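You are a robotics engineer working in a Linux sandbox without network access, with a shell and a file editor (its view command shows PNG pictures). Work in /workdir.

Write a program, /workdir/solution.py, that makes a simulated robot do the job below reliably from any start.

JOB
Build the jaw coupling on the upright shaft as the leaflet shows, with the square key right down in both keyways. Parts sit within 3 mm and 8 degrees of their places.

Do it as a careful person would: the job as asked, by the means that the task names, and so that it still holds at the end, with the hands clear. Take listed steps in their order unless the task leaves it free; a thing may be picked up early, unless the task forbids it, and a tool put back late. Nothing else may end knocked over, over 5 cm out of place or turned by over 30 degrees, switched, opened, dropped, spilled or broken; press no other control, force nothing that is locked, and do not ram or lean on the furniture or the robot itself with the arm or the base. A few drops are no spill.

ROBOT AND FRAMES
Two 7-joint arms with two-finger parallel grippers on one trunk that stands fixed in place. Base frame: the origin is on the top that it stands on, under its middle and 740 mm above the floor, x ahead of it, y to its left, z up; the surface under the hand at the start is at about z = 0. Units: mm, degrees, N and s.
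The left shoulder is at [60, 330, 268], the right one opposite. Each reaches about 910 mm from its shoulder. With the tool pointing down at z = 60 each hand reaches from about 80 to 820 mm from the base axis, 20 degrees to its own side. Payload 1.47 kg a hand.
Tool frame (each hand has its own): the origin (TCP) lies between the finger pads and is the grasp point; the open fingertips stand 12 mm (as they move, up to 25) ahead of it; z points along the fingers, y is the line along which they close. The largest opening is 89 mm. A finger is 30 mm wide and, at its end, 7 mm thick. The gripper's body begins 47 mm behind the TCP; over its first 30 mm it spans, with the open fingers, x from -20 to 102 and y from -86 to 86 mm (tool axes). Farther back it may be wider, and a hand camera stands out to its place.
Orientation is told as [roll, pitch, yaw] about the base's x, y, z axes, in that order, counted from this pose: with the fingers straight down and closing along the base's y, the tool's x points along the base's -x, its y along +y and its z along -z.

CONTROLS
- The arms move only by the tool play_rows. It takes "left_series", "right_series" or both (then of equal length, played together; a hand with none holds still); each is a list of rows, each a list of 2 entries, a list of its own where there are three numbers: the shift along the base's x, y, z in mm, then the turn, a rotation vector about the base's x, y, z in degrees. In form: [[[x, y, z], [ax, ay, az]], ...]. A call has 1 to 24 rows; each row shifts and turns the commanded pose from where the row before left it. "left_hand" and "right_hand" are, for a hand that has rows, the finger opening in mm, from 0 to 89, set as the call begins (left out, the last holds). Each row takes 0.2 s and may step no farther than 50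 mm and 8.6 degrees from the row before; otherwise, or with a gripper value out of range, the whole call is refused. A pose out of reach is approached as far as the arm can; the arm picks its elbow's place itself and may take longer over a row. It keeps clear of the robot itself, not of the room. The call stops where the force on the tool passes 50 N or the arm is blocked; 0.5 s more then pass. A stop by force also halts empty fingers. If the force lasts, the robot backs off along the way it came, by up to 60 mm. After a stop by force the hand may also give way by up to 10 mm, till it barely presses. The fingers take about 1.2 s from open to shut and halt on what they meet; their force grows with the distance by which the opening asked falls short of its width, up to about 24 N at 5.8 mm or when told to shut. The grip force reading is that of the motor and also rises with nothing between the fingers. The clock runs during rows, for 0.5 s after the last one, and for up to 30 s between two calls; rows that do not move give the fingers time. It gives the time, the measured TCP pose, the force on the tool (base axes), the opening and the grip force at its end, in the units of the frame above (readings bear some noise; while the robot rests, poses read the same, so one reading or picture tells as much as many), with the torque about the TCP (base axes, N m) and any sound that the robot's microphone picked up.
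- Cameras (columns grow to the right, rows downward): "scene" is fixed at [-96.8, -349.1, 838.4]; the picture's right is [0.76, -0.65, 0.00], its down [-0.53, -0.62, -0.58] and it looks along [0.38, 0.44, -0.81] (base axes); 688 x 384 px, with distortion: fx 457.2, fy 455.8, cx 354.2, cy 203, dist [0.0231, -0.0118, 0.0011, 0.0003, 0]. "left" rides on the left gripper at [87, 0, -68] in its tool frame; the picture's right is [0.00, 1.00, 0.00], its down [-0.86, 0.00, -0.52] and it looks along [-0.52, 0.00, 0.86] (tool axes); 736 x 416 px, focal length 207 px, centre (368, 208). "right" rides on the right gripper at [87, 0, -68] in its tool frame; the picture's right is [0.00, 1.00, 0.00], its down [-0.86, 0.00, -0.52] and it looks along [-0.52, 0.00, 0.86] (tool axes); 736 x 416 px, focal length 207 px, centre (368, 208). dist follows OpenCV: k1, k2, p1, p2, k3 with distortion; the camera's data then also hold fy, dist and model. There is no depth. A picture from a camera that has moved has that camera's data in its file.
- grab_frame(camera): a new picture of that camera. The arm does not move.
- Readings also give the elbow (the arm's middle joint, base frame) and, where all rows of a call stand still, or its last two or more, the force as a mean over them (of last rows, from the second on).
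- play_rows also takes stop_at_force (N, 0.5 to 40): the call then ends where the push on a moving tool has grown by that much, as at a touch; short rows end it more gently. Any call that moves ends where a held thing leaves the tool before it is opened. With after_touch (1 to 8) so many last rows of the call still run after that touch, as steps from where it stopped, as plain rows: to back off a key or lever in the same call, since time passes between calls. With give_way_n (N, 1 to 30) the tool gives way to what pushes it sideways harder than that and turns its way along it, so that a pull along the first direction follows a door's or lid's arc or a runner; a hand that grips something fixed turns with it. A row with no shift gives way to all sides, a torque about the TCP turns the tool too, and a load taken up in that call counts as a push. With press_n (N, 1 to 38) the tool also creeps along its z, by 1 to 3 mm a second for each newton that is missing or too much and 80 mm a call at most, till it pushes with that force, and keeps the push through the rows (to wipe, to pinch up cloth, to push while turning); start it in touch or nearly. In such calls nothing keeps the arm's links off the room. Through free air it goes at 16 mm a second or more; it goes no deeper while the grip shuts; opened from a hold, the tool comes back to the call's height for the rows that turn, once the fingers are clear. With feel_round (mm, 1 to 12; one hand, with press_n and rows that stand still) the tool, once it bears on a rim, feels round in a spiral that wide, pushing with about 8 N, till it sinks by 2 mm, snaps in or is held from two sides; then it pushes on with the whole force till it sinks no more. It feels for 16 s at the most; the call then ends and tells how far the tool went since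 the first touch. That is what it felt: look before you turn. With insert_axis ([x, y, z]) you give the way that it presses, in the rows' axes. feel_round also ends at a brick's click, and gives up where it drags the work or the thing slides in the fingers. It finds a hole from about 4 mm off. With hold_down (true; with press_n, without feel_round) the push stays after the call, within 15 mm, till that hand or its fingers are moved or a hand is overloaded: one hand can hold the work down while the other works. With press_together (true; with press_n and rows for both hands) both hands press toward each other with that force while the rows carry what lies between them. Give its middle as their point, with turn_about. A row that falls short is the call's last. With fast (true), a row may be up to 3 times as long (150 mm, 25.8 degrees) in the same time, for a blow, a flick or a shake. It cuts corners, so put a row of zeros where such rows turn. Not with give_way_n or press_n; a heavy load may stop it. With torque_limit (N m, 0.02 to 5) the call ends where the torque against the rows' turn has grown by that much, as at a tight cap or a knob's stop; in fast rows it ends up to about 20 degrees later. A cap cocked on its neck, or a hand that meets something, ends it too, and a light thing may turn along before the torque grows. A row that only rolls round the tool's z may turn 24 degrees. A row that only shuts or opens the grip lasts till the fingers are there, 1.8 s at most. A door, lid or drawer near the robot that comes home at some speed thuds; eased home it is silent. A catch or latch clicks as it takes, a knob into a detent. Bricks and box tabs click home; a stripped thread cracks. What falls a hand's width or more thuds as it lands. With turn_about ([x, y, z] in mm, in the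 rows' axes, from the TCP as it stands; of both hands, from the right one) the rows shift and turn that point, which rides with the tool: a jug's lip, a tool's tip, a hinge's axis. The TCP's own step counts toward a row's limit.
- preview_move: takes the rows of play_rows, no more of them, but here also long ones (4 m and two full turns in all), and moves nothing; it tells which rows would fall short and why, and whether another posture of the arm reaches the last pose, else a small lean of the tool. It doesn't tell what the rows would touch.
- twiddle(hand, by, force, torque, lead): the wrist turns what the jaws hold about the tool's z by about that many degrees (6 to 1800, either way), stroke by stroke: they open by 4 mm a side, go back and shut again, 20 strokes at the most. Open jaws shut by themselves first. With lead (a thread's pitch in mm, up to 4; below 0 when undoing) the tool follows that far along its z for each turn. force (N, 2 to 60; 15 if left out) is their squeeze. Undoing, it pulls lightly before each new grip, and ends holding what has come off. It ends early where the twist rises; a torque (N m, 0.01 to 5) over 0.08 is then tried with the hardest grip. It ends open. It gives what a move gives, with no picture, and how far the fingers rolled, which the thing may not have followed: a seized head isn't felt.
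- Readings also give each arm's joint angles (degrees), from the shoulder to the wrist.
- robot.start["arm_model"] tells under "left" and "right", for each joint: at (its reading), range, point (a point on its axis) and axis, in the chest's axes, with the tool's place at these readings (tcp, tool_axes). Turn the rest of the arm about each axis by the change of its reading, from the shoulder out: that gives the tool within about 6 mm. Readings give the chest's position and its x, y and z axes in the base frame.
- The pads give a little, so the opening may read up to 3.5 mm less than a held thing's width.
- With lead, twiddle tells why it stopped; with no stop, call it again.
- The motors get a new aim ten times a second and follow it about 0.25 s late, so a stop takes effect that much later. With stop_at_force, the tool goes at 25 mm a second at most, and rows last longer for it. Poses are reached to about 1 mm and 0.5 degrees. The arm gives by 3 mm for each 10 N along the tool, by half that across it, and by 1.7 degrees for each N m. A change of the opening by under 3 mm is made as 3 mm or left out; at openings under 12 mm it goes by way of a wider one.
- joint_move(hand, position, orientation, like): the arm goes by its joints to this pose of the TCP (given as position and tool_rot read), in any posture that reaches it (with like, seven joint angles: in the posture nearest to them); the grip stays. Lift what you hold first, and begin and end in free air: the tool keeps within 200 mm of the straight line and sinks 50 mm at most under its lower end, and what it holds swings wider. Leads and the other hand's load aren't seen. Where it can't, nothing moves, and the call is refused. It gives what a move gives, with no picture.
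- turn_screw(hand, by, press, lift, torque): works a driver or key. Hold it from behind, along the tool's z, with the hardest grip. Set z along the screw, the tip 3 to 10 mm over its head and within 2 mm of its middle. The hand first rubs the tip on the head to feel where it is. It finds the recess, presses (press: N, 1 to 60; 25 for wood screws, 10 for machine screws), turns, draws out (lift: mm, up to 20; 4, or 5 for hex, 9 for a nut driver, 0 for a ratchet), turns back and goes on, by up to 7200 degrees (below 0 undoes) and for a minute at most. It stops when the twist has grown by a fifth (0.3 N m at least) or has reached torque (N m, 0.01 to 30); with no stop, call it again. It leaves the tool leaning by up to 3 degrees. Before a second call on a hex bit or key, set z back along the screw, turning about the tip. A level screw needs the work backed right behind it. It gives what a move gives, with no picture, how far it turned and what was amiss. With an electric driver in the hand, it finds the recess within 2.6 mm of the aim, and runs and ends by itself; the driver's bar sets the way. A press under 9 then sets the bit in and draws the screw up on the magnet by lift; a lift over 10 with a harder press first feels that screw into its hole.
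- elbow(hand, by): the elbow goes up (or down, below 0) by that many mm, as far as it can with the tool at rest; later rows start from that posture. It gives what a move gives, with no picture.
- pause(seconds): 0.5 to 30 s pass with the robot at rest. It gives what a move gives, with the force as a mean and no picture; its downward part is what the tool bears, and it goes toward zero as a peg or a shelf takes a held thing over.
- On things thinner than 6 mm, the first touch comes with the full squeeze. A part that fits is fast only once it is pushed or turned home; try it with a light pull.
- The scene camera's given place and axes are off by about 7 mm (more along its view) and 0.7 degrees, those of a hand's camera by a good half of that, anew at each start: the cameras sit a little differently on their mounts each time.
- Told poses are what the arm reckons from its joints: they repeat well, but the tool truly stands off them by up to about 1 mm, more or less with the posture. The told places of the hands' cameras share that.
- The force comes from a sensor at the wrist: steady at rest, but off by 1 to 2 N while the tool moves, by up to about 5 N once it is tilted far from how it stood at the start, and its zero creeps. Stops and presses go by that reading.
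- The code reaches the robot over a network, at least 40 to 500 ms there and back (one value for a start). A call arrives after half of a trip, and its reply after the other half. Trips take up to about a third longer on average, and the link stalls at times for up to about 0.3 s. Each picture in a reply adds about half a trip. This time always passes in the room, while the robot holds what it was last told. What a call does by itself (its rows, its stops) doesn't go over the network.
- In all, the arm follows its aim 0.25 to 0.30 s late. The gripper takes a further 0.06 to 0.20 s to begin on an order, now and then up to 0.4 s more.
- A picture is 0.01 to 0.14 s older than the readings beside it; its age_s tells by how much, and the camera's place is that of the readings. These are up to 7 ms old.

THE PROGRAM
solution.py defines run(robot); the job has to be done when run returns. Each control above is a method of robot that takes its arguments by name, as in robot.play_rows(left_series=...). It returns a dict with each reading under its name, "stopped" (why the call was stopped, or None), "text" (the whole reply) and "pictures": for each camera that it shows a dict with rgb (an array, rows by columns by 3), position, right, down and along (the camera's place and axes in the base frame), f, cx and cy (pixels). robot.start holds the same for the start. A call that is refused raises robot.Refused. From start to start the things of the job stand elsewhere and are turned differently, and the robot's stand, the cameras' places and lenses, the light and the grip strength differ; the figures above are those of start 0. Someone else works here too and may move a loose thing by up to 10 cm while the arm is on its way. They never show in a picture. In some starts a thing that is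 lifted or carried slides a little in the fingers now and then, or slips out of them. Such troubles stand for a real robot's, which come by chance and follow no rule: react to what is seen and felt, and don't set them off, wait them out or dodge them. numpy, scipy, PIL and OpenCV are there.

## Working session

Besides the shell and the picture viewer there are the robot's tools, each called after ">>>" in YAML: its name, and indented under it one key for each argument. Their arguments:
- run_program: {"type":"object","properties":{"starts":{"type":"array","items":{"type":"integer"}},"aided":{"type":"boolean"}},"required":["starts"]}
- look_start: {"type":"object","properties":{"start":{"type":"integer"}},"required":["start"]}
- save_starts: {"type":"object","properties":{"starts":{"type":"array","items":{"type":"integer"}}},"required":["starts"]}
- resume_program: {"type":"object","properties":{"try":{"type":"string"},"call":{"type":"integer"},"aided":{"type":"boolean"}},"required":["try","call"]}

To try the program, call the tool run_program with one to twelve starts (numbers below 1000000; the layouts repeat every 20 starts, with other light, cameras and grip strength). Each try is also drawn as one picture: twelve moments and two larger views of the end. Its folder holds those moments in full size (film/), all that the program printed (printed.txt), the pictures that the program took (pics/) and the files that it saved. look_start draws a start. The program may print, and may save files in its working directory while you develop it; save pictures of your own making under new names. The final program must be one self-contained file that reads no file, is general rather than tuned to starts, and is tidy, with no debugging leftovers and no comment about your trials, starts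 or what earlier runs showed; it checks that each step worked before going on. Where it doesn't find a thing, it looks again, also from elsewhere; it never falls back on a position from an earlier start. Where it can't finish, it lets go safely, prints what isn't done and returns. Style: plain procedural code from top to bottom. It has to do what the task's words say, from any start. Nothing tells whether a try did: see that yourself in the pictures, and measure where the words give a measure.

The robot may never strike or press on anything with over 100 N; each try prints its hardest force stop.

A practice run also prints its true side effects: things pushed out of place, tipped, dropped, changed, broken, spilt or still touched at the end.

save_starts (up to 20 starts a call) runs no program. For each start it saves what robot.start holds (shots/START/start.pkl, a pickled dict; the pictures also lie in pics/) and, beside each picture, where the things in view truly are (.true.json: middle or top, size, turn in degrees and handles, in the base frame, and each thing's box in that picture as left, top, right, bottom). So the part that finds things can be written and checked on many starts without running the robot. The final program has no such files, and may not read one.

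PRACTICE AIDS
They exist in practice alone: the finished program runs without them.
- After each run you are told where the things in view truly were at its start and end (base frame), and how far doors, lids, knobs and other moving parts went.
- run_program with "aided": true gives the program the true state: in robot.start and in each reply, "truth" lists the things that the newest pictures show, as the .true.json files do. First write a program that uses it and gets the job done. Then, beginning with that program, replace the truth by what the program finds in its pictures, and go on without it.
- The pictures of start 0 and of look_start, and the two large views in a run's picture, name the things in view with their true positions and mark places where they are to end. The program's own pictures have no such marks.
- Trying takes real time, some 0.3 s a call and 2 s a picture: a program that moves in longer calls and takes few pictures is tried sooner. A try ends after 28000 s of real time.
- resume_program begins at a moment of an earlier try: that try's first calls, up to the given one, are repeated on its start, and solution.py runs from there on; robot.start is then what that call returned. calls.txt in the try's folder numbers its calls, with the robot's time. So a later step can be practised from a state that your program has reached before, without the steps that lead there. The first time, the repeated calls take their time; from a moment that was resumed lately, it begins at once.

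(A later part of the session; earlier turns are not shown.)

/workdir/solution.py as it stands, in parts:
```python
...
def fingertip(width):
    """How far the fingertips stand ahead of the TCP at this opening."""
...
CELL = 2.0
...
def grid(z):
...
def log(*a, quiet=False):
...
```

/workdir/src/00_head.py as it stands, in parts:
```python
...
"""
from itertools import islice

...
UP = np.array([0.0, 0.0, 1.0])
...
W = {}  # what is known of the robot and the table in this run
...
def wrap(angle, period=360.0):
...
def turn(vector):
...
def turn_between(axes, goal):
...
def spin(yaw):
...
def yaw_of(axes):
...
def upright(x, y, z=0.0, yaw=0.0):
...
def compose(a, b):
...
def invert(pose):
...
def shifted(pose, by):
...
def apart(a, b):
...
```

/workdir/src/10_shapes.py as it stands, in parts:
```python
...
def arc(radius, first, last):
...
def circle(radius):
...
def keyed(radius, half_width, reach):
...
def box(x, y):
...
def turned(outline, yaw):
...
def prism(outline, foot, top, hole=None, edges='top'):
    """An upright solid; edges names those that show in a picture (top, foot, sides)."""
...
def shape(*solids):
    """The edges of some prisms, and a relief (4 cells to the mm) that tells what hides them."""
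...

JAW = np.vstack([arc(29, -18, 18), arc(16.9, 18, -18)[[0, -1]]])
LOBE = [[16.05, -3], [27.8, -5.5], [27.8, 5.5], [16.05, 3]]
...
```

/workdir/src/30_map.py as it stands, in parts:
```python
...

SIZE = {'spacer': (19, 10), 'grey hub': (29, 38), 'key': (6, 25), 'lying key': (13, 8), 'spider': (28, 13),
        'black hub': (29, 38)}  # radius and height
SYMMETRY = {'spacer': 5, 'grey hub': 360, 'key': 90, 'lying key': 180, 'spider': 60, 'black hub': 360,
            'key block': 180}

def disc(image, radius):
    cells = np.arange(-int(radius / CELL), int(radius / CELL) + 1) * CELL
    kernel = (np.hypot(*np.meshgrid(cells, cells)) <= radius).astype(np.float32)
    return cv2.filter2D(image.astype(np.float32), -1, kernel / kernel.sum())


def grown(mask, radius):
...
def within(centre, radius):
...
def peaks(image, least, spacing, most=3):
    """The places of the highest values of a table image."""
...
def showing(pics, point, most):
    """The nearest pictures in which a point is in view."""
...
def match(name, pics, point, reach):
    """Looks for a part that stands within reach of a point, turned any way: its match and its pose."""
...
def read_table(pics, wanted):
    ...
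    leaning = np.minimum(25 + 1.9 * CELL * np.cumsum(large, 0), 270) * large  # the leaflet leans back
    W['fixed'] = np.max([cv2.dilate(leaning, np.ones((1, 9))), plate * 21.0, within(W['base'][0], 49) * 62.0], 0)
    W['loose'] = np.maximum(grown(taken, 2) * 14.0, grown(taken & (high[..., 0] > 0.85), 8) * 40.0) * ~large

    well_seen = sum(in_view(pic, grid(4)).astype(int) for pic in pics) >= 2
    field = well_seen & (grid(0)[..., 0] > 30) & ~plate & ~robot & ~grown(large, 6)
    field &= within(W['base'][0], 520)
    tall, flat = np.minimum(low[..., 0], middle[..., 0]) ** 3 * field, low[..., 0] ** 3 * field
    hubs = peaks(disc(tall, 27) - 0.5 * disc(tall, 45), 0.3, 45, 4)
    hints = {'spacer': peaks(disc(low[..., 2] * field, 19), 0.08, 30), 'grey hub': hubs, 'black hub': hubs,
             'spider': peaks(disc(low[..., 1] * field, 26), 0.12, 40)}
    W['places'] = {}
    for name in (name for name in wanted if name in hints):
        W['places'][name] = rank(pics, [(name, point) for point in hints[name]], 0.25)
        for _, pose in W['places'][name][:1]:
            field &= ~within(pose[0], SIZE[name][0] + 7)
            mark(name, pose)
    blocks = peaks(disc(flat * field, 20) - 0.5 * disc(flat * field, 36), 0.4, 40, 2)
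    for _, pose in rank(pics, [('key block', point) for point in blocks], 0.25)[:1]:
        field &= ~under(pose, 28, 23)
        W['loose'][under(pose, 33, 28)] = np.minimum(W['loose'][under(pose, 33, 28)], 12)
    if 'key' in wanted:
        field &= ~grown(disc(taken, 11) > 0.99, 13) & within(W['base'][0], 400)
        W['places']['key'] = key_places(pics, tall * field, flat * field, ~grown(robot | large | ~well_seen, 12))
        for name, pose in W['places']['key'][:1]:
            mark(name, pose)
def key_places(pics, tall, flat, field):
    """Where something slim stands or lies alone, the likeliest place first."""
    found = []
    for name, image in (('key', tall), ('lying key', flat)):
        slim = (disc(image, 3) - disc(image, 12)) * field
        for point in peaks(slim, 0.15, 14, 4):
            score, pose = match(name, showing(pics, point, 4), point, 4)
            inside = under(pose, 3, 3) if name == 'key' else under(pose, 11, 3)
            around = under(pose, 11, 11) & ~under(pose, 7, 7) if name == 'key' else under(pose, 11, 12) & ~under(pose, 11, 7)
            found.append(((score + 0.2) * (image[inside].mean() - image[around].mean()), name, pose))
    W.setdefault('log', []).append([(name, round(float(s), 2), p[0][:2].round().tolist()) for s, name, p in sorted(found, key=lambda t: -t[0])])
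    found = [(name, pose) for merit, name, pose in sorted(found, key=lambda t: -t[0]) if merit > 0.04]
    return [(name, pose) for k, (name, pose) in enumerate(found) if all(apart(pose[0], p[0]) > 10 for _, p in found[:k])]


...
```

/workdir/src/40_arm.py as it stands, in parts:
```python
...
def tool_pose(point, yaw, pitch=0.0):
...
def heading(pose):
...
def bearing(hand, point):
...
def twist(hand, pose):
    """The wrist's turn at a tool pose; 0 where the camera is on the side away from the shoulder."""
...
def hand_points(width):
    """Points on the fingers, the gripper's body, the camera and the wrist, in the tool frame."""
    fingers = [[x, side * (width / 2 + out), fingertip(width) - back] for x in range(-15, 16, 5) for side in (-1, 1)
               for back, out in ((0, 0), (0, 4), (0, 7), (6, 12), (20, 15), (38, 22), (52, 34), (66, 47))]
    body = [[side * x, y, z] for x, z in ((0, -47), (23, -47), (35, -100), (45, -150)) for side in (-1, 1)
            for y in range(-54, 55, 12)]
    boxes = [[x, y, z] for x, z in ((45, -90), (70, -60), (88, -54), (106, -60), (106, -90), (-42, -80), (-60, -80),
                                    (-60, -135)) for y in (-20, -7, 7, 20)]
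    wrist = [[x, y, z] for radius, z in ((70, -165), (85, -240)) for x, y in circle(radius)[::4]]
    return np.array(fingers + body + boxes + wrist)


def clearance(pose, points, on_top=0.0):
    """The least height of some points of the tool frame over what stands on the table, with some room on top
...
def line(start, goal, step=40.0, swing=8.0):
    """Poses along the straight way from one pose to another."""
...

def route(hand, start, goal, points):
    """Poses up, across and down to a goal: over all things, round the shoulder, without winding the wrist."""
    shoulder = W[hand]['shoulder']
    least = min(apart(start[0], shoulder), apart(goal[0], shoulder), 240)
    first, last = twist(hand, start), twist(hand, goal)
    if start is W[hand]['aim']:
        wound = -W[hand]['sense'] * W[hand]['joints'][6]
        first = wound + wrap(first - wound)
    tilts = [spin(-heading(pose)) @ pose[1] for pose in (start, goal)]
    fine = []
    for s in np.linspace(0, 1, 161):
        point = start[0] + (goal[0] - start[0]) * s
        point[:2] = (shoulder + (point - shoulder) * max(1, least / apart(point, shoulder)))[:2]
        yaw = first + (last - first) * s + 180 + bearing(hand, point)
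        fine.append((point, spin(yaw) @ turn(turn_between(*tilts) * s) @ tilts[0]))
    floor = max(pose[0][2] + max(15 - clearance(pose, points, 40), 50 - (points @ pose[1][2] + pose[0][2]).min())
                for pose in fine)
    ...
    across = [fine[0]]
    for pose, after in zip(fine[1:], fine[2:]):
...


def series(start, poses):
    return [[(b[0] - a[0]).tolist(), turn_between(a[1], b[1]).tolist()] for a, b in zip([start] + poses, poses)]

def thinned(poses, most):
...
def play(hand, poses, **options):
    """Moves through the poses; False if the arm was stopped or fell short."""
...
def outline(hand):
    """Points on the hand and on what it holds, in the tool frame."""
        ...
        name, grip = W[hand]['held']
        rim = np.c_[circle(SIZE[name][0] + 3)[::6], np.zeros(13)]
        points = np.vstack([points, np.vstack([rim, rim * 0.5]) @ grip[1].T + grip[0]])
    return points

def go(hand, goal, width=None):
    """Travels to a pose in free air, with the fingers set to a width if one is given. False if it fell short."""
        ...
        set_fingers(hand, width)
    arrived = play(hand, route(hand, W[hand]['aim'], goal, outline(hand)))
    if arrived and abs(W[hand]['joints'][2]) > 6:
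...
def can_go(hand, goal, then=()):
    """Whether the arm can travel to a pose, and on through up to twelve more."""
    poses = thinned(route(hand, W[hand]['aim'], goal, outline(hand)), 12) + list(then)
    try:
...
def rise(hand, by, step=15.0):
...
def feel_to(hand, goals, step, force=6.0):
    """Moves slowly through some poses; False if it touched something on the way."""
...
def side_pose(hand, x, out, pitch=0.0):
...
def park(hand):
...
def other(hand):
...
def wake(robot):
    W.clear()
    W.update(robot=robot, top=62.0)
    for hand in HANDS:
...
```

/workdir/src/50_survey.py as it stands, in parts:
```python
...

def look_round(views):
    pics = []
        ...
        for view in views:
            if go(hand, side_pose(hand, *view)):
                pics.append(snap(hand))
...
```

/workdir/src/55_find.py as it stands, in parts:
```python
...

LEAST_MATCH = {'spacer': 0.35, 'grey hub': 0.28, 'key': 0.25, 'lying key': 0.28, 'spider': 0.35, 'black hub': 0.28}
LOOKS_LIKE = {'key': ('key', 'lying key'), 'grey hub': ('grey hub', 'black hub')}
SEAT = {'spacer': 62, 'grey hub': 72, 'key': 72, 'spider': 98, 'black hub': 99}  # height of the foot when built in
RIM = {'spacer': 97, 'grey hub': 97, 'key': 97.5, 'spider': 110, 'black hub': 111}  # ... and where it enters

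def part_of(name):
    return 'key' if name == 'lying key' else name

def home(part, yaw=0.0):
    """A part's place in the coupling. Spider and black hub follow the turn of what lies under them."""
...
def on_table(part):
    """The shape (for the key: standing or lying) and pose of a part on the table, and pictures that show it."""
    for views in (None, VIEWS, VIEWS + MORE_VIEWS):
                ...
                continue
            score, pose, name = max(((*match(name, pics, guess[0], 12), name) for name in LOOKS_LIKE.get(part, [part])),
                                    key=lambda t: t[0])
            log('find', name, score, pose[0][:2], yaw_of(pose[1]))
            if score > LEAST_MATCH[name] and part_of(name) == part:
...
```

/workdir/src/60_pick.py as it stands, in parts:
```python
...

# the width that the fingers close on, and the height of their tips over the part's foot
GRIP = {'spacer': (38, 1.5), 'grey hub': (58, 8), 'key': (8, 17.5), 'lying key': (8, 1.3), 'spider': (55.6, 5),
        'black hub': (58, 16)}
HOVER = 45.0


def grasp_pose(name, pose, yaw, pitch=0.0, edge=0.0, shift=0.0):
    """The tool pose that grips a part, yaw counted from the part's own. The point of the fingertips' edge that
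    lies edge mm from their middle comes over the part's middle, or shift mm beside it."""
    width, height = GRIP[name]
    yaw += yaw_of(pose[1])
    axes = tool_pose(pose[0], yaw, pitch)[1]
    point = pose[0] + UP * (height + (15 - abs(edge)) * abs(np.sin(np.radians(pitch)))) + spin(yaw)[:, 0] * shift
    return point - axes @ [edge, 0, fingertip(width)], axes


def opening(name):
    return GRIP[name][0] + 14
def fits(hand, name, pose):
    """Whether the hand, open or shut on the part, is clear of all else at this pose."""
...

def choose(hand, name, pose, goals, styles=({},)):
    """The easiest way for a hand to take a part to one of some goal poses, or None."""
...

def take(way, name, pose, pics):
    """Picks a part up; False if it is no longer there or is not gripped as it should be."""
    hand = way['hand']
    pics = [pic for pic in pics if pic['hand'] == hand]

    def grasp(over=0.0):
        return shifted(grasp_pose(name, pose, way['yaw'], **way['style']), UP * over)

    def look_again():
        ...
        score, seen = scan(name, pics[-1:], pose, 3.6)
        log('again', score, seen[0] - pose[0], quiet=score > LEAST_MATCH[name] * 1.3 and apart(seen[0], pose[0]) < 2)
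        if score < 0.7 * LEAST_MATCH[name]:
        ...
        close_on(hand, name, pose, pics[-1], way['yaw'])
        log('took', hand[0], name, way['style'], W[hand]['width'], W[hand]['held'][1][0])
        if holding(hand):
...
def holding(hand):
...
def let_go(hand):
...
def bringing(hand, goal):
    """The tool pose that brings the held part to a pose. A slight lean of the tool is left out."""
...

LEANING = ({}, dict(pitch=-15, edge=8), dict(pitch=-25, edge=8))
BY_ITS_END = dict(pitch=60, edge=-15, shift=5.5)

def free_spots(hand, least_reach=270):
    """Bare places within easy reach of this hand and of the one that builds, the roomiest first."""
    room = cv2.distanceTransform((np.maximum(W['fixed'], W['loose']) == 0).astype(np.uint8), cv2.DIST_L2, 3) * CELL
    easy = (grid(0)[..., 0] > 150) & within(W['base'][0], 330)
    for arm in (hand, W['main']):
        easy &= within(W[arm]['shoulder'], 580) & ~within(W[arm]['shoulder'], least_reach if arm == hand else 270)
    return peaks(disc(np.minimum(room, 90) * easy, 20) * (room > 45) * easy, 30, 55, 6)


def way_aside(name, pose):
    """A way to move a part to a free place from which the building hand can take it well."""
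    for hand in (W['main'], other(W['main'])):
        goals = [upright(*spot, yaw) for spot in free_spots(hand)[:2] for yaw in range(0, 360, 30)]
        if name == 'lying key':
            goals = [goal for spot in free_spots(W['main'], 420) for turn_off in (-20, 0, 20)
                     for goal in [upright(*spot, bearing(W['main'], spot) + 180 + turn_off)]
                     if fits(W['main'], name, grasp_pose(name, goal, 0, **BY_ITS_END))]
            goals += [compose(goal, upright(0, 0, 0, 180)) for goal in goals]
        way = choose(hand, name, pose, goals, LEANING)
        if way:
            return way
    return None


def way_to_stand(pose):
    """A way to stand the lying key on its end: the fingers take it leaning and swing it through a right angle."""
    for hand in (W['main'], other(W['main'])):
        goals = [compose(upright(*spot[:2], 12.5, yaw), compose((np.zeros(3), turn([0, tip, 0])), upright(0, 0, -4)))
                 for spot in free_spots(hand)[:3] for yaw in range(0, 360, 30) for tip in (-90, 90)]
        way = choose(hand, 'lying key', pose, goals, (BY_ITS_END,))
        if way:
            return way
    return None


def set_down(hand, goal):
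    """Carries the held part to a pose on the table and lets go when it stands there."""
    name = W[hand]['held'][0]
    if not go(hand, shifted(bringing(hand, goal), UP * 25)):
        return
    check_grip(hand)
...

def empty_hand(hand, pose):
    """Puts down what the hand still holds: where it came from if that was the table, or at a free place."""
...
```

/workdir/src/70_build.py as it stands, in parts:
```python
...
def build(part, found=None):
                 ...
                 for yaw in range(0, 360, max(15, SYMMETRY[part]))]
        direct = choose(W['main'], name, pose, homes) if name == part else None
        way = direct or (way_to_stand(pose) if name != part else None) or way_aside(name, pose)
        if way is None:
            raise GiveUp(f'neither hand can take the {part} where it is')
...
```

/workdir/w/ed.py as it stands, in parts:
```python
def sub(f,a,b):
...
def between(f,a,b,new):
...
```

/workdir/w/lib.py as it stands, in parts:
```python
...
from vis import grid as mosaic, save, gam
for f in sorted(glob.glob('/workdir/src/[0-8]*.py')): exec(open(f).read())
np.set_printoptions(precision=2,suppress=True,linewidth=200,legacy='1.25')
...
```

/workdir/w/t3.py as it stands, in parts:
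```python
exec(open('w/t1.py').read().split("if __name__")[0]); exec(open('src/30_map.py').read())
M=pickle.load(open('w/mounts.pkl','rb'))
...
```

View /workdir/w/a.png

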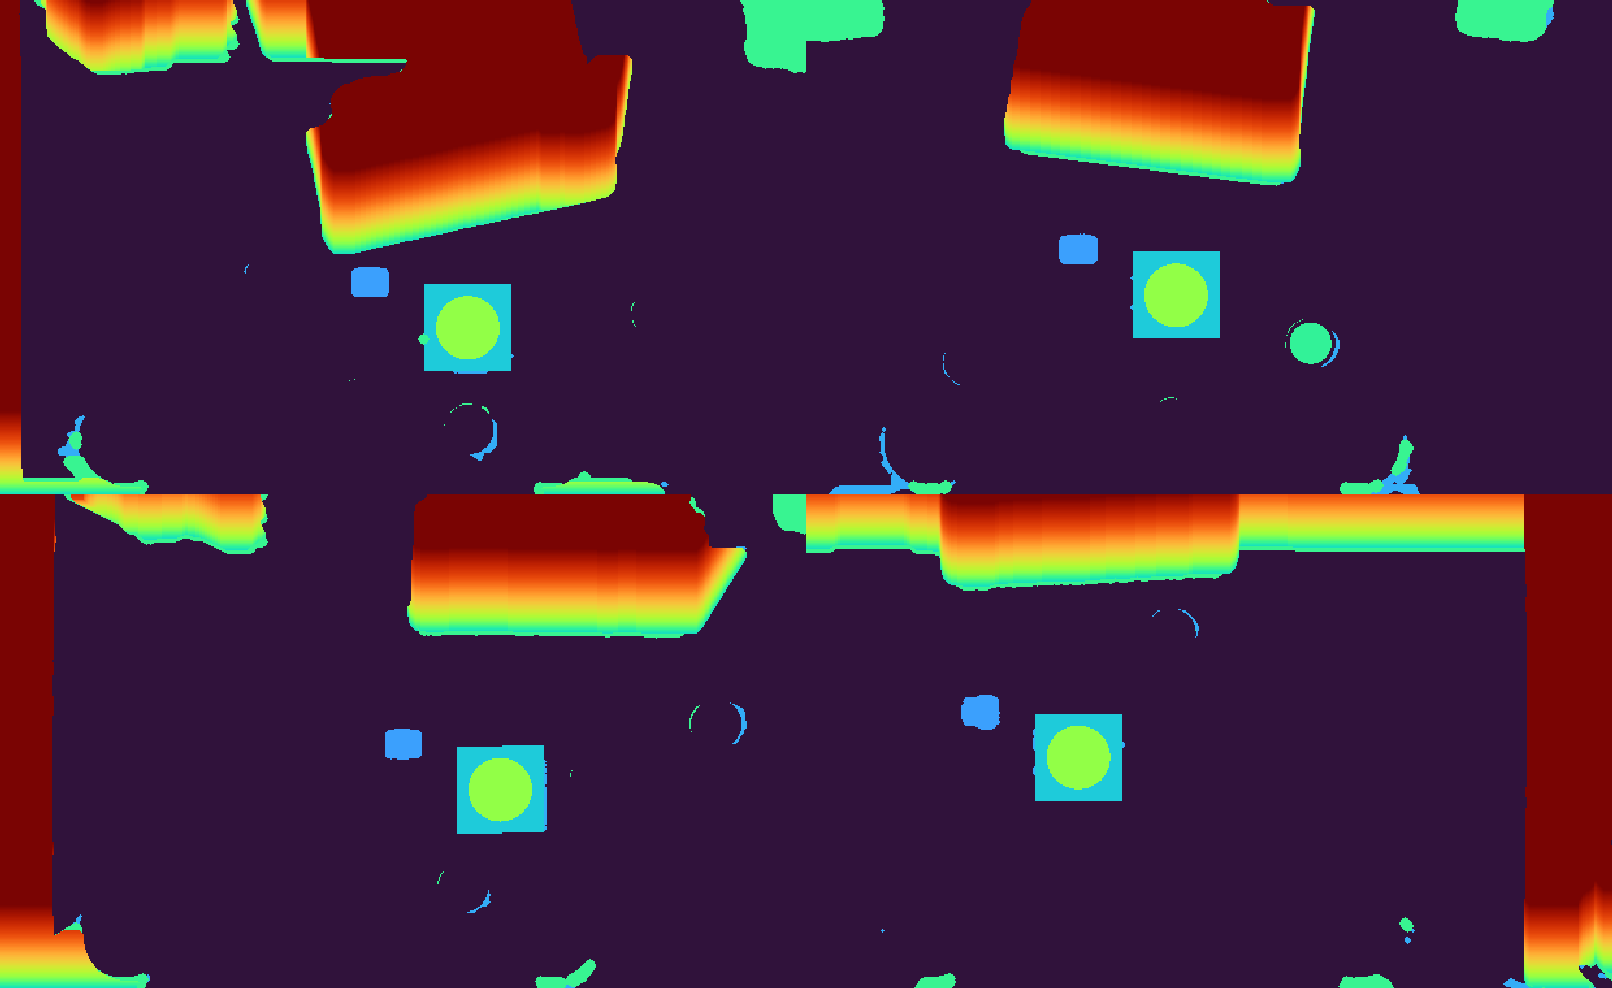

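```bash
cd /workdir && python3 --version && python3 - <<'E'
import re,glob
exec(open('/workdir/w/ed.py').read())
sub('00_head.py','from itertools import islice','from collections import namedtuple\nfrom itertools import islice')
between('10_shapes.py',"JAW = np.vstack",None,'''def hub(bore, first_jaw, jaws_up):
    jaw = np.vstack([arc(29, -18, 18), arc(16.9, 18, -18)[[0, -1]]])
    body, jaws = ((1, 26), (26, 37.7, None, 'top')) if jaws_up else ((13, 38), (0.5, 13, None, 'foot sides'))
    return shape(prism(circle(28.9), *body, bore, 'top foot'),
                 *[prism(turned(jaw, first_jaw + yaw), *jaws) for yaw in (0, 120, 240)])


def barrel(radius, half_length):
    """A cylinder that lies along x: its two rims, and the two lines that outline it from above."""
    relief = shape(*[prism(box(half_length, y), 0, radius + z - 0.5) for y, z in arc(radius - 0.5, 0, 85)])['relief']
    rims = [[x, y, radius + z, 0, -z / radius, y / radius] for x in (-half_length, half_length) for y, z in circle(radius)]
    lines = [[x, y, radius + z, 1, 0, 0] for x in np.arange(1 - half_length, half_length) for y, z in arc(radius, 15, 165)[[0, -1]]]
    edges = np.array(rims + lines)
    return dict(points=edges[:, :3], tangents=edges[:, 3:], relief=relief)


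GREY_BORE, BLACK_BORE = keyed(12.2, 4.3, 16.3), keyed(9.5, 3.1, 12.55)
LOBE = [[16.05, -3], [27.8, -5.5], [27.8, 5.5], [16.05, 3]]
ROUND_BASE = [prism(circle(46.3), 12, 16.6), prism(circle(40), 17, 30, edges=''), prism(circle(36), 17, 44, edges=''),
              prism(circle(32.75), 50, 56.3), prism(circle(15.3), 57, 60.8)]
BOLTS = [prism(turned(circle(4.3) + [26.05, 0], yaw), 57, 58) for yaw in (0, 120, 240)]
SHAPES = {
    'round base': shape(*ROUND_BASE, prism(circle(11.1), 62, 98)),
    'base': shape(*ROUND_BASE, *BOLTS, prism(box(64.1, 64.1), 0, 11.6), prism(keyed(11.1, 4.9, 7.2), 62, 98)),
    'key block': shape(prism(box(25, 20), 0, 11, box(4.5, 4.5))),
    'spacer': shape(prism(circle(18.8), 0.7, 9.8, circle(12.4), 'top foot')),
    'key': shape(prism(box(3.6, 3.6), 0, 25)),
    'spider': shape(prism(np.vstack([turned(LOBE, yaw) for yaw in range(30, 360, 60)]), 0, 12.9, circle(6.9))),
    'grey hub': hub(GREY_BORE, 60, True),
    'black hub': hub(BLACK_BORE, 0, False),
    'upturned grey hub': hub(GREY_BORE, 60, False),
    'upturned black hub': hub(BLACK_BORE, 0, True),
    'lying grey hub': barrel(29, 13),
    'lying black hub': barrel(29, 12.5),
    'lying key': shape(prism(box(12.2, 3.8), 0, 8)),
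}

# Size; the turn after which it looks the same; the least match that counts as found; the width that the fingers
# close on, the height of their tips over its foot, and the step between the headings at which they can take it.
Kind = namedtuple('Kind', 'radius height period least width tips step')
KINDS = {
    'key block': Kind(32, 11, 180, 0.25, 0, 0, 0),
    'spacer': Kind(19, 10, 5, 0.35, 38, 1.5, 15),
    'key': Kind(6, 25, 90, 0.25, 8, 17.5, 90),
    'spider': Kind(28, 13, 60, 0.35, 55, 5, 30),
    'grey hub': Kind(29, 38, 360, 0.35, 58, 8, 15),
    'black hub': Kind(29, 38, 360, 0.35, 58, 16, 15),
    'upturned grey hub': Kind(29, 38, 360, 0.35, 58, 7, 15),
    'upturned black hub': Kind(29, 38, 360, 0.35, 58, 2, 15),
    'lying grey hub': Kind(36, 58, 180, 0.25, 58, 11, 180),
    'lying black hub': Kind(36, 58, 180, 0.25, 58, 11, 180),
    'lying key': Kind(13, 8, 180, 0.28, 8, 1.3, 180),
}


def part_of(name):
    return name.replace('lying ', '').replace('upturned ', '')


def postures(part):
    return [name for name in KINDS if part_of(name) == part]


''')
between('30_map.py',"SIZE = {","def disc","")
between('55_find.py',"LEAST_MATCH = {","SEAT = {","")
between('55_find.py',"def part_of","def home","")
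between('60_pick.py',"# the width that","HOVER = ","")
for f in glob.glob('/workdir/src/[0-8]*.py'):
    s=open(f).read()
    idx=r"\[((?:[^\[\]]|\[[^\[\]]*\])*)\]"
    s=re.sub(r"SIZE"+idx+r"\[0\]",r"KINDS[\1].radius",s);s=re.sub(r"SIZE"+idx+r"\[1\]",r"KINDS[\1].height",s)
    s=re.sub(r"GRIP"+idx+r"\[0\]",r"KINDS[\1].width",s);s=re.sub(r"GRIP"+idx+r"\[1\]",r"KINDS[\1].tips",s)
    s=re.sub(r"SYMMETRY"+idx,r"KINDS[\1].period",s);s=re.sub(r"LEAST_MATCH"+idx,r"KINDS[\1].least",s)
    open(f,'w').write(s)

# map
between('30_map.py',"    hubs = peaks(","    blocks = peaks(",'''    hubs = peaks(disc(tall, 27) - 0.5 * disc(tall, 45), 0.2, 45, 5)
    hints = {'spacer': peaks(disc(low[..., 2] * field, 19), 0.08, 30), 'grey hub': hubs, 'black hub': hubs,
             'spider': peaks(disc(low[..., 1] * field, 26), 0.12, 40)}
    W['places'] = {}
    for part in (part for part in wanted if part in hints):
        names = postures(part) if part in W['handled'] else [part]
        W['places'][part] = rank(pics, [(name, point) for point in hints[part] for name in names], 0.18)
        for name, pose in W['places'][part][:1]:
            field &= ~within(pose[0], KINDS[name].radius + 7)
            mark(name, pose)
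''')
between('30_map.py',"    found = [(name, pose) for merit, name, pose in sorted",None,'''    return best_first(found, 0.04)


def rank(pics, tries, least):
    """Matches some (shape, point) pairs, and gives those that are good enough as (shape, pose)."""
    found = [(score, name, pose) for name, point in tries for score, pose in [match(name, showing(pics, point, 4), point, 6)]]
    W.setdefault('log', []).append([(name, round(float(s), 2), p[0][:2].round().tolist()) for s, name, p in sorted(found, key=lambda t: -t[0])])
    return best_first(found, least)


def best_first(found, least):
    """Sorts (merit, shape, pose) into (shape, pose), with one entry for each place."""
    places = []
    for merit, name, pose in sorted(found, key=lambda t: -t[0]):
        if merit > least and all(apart(pose[0], known[0]) > 10 for _, known in places):
            places.append((name, pose))
    return places


def mark(name, pose, present=True):
    """Enters a part in the height map, or takes it out, along with the fringe that its shadow left there."""
    W['loose'][within(pose[0], KINDS[name].radius + 9)] = 0
    W['loose'] *= grown(disc(W['loose'] > 0, 6) > 0.95, 8)
    W['loose'][within(pose[0], KINDS[name].radius + 3)] = (KINDS[name].height + 1) * present


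''')
sub('30_map.py',"    period = KINDS[name].period\n","    period = KINDS[name].period\n")
sub('50_survey.py',"def look_round(views):","def look_round(views):")
sub('50_survey.py',"if go(hand, side_pose(hand, *view)):","if go(hand, side_pose(hand, *view), 89):")

# arm
sub('40_arm.py',"((70, -165), (85, -240))","((70, -165), (70, -200), (85, -240))")
between('40_arm.py',"def route(","def series",'''def route(hand, start, goal, points, laden):
    """Poses up, across and down to a goal: over all things, round the shoulder, without winding the wrist.
    A laden hand goes slowly, and no higher than it must."""
    shoulder = W[hand]['shoulder']
    least = min(apart(start[0], shoulder), apart(goal[0], shoulder), 240)
    first, last = twist(hand, start), twist(hand, goal)
    if start is W[hand]['aim']:
        wound = -W[hand]['sense'] * W[hand]['joints'][6]
        first = wound + wrap(first - wound)
    tilts = [spin(-heading(pose)) @ pose[1] for pose in (start, goal)]
    shares = np.linspace(0, 1, 161)
    fine = []
    for s in shares:
        point = start[0] + (goal[0] - start[0]) * s
        point[:2] = (shoulder + (point - shoulder) * max(1, least / apart(point, shoulder)))[:2]
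        yaw = first + (last - first) * s + 180 + bearing(hand, point)
        fine.append((point, spin(yaw) @ turn(turn_between(*tilts) * s) @ tilts[0]))
    needed = np.array([max(pose[0][2] + 15 - clearance(pose, points, 0 if laden else 40),
                           (50 if laden else 65) - (points @ pose[1][2]).min()) for pose in fine])
    if laden:
        needed[[0, -1]] = np.maximum(needed[[0, -1]], [start[0][2], goal[0][2]])
        length = apart(start[0], goal[0]) + abs(last - first) + np.linalg.norm(turn_between(*tilts))
        heights = (needed - length * np.abs(shares - shares[:, None])).max(1)
    else:
        heights = np.maximum([point[2] for point, _ in fine], needed.max())
    fine = [(np.r_[point[:2], z], axes) for (point, axes), z in zip(fine, heights)]
    step = 22.0 if laden else 40.0
    across = [fine[0]]
    for pose, after in zip(fine[1:], fine[2:]):
        if len(line(across[-1], after, step)) > 1:
            across += line(across[-1], pose, step)
    return line(start, fine[0], step) + across[1:] + line(across[-1], fine[-1], step) + line(fine[-1], goal, step)


''')
between('40_arm.py',"        rim = np.c_[circle(","    return points",'''        rim = circle(KINDS[name].radius + 3)[::6]
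        hull = np.array([[x, y, z] for x, y in np.vstack([rim, rim / 2]) for z in (0, KINDS[name].height)])
        points = np.vstack([points, hull @ grip[1].T + grip[0]])
''')
sub('40_arm.py',"arrived = play(hand, route(hand, W[hand]['aim'], goal, outline(hand)))","arrived = play(hand, route(hand, W[hand]['aim'], goal, outline(hand), W[hand]['held'] is not None))")
sub('40_arm.py',"thinned(route(hand, W[hand]['aim'], goal, outline(hand)), 12)","thinned(route(hand, W[hand]['aim'], goal, outline(hand), False), 12)")
sub('40_arm.py',"W.update(robot=robot, top=62.0)","W.update(robot=robot, top=62.0, handled=set())")

# find
between('55_find.py',"            score, pose, name = max(","            log('find'",'''            names = postures(part) + ['black hub'] * (part == 'grey hub')
            score, pose, name = max(((*match(name, pics, guess[0], 12), name) for name in names), key=lambda t: t[0])
''')
sub('55_find.py',"    \"\"\"The shape (for the key: standing or lying) and pose","    \"\"\"The shape (which tells its posture) and pose")

# pick
between('60_pick.py',"def grasp_pose","def opening",'''def grasp_pose(name, pose, yaw, style):
    """The tool pose that grips a part, yaw counted from the part's own."""
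    yaw += yaw_of(pose[1])
    axes = tool_pose(pose[0], yaw, style.pitch)[1]
    height = KINDS[name].tips + (15 * np.sign(style.pitch) + style.edge) * np.sin(np.radians(style.pitch))
    point = pose[0] + UP * height + spin(yaw)[:, 0] * style.shift
    return point - axes @ [style.edge, 0, fingertip(KINDS[name].width)], axes


def tipped(name, goal, yaw, style):
    """The pose in which a part comes to rest at a goal when the grip has tipped it over."""
    if not style.tip:
        return goal
    axes = goal[1] @ spin(yaw) @ turn([0, style.tip, 0]) @ spin(-yaw)
    middle = 29 if name.startswith('upturned') else 12.5
    return goal[0] + UP * middle - axes[:, 2] * KINDS[name].height / 2, axes


''')
sub('60_pick.py',"HOVER = 45.0\n",'''HOVER = 45.0

# The tool leans by pitch. The point of the fingertips' edge that lies edge mm from their middle comes over the
# part's middle, or shift mm beside it. On the way the part is tipped over by tip.
Style = namedtuple('Style', 'pitch edge shift tip', defaults=(0, 0, 0, 0))
PLUMB = [Style()]
LEANING = PLUMB + [Style(pitch, -8 * np.sign(pitch)) for pitch in (-15, 15, -25, 25)]


def tipping(name):
    return Style(60, -15, 5.5, -90) if name == 'lying key' else Style(-28, -8, 3.8, 90)
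''')
between('60_pick.py',"def choose(","def take(",'''def choose(hand, name, pose, goals, styles):
    """The easiest way for a hand to take a part to one of some goal poses, or None."""
    ways = []
    for style in styles:
        for yaw in range(0, 360, KINDS[name].step):
            grasp = grasp_pose(name, pose, yaw, style)
            if fits(hand, name, grasp):
                ends = [tipped(name, goal, yaw, style) for goal in goals]
                ends = [(compose(goal, compose(invert(pose), grasp)), goal) for goal in ends]
                ends = sorted(ends, key=lambda end: abs(twist(hand, end[0])))
                for release, goal in islice((end for end in ends if fits(hand, name, end[0])), 2):
                    effort = twist(hand, grasp) ** 2 + twist(hand, release) ** 2 + 900 * abs(style.pitch)
                    ways.append((effort, grasp, release, dict(hand=hand, yaw=yaw, style=style, goal=goal)))
    if ways:
        park(other(hand))
    for _, grasp, release, way in sorted(ways, key=lambda way: way[0])[:40]:
        over = shifted(grasp, UP * HOVER)
        onward = route(hand, over, shifted(release, UP * HOVER), hand_points(opening(name)), True)
        if can_go(hand, over, [grasp, over] + thinned(onward, 9) + [release]):
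            return way
    return None


''')
sub('60_pick.py',"grasp_pose(name, pose, way['yaw'], **way['style'])","grasp_pose(name, pose, way['yaw'], way['style'])")
sub('60_pick.py',"name, way['style'], W[hand]['width']","name, way['style'].pitch, W[hand]['width']")
between('60_pick.py',"LEANING = ({}","def empty_hand",'''def free_spots(hand, least_reach=270):
    """Bare places within easy reach of this hand and of the one that builds, the roomiest first."""
    room = cv2.distanceTransform((np.maximum(W['fixed'], W['loose']) == 0).astype(np.uint8), cv2.DIST_L2, 3) * CELL
    easy = (room > 45) & (grid(0)[..., 0] > 150) & within(W['base'][0], 380)
    for arm, least in ((hand, 270), (W['main'], least_reach)):
        easy &= within(W[arm]['shoulder'], 570) & ~within(W[arm]['shoulder'], least)
    far = np.linalg.norm(grid(0) - W['base'][0], axis=2)
    return peaks((np.minimum(room, 85) - far / 20) * easy, 20, 55, 6)


def way_to_tip(name, pose):
    """A way to tip a fallen part through a right angle, which brings it nearer to standing as it should."""
    goals = [upright(*spot, yaw) for spot in free_spots(W['main'], 420) for yaw in range(0, 360, 30)]
    return choose(W['main'], name, pose, goals, [tipping(name)])


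def way_aside(name, pose):
    """A way to move a part to a free place at which the building hand can take it well."""
    def handy(goal):
        grasps = [grasp_pose(name, goal, yaw, tipping(name)) for yaw in (0, 180)]
        return any(abs(twist(W['main'], grasp)) < 35 and fits(W['main'], name, grasp) for grasp in grasps)

    fallen = name != part_of(name)
    for hand in (W['main'], other(W['main'])):
        spots = [spot for spot in free_spots(hand, 420 if fallen else 270) if apart(spot, pose[0]) > 20 or fallen]
        goals = [upright(*spot, yaw) for spot in spots[:6 if fallen else 2] for yaw in range(0, 360, 30)]
        way = choose(hand, name, pose, [goal for goal in goals if not fallen or handy(goal)], LEANING)
        if way:
            return way
    return None


def set_down(hand, goal):
    """Carries the held part to a pose on the table and lets go when it rests there."""
    name = W[hand]['held'][0]
    if go(hand, shifted(bringing(hand, goal), UP * 28)) and holding(hand):
        if feel_to(hand, [shifted(bringing(hand, goal), UP * 16)], 2.0):
            feel_to(hand, [shifted(bringing(hand, goal), -UP * 5)], 0.8, 4.0)
        log('set', name, compose(W[hand]['tool'], W[hand]['held'][1])[0] - goal[0])
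        let_go(hand)
        rise(hand, 15, 3.0)
        rise(hand, HOVER - 15)
        middle = compose(goal, upright(0, 0, KINDS[name].height / 2))[0]
        W['places'][part_of(name)] = [(part_of(name), upright(*middle[:2]))]


''')
sub('70_build.py',"""        direct = choose(W['main'], name, pose, homes) if name == part else None
        way = direct or (way_to_stand(pose) if name != part else None) or way_aside(name, pose)
""","""        direct = choose(W['main'], name, pose, homes, PLUMB) if name == part else None
        way = direct or (way_to_tip(name, pose) if name != part else None) or way_aside(name, pose)
""")
sub('70_build.py',"        hand = way['hand']\n","        hand = way['hand']\n        W['handled'].add(part)\n")
E
grep -n "SIZE\|GRIP\|LEAST_\|SYMMETRY\|LOOKS" src/[0-8]*.py; ./build.sh 90_dev; python3 -m pyflakes solution.py 2>/dev/null | head
```

```text
Python 3.13.15
```

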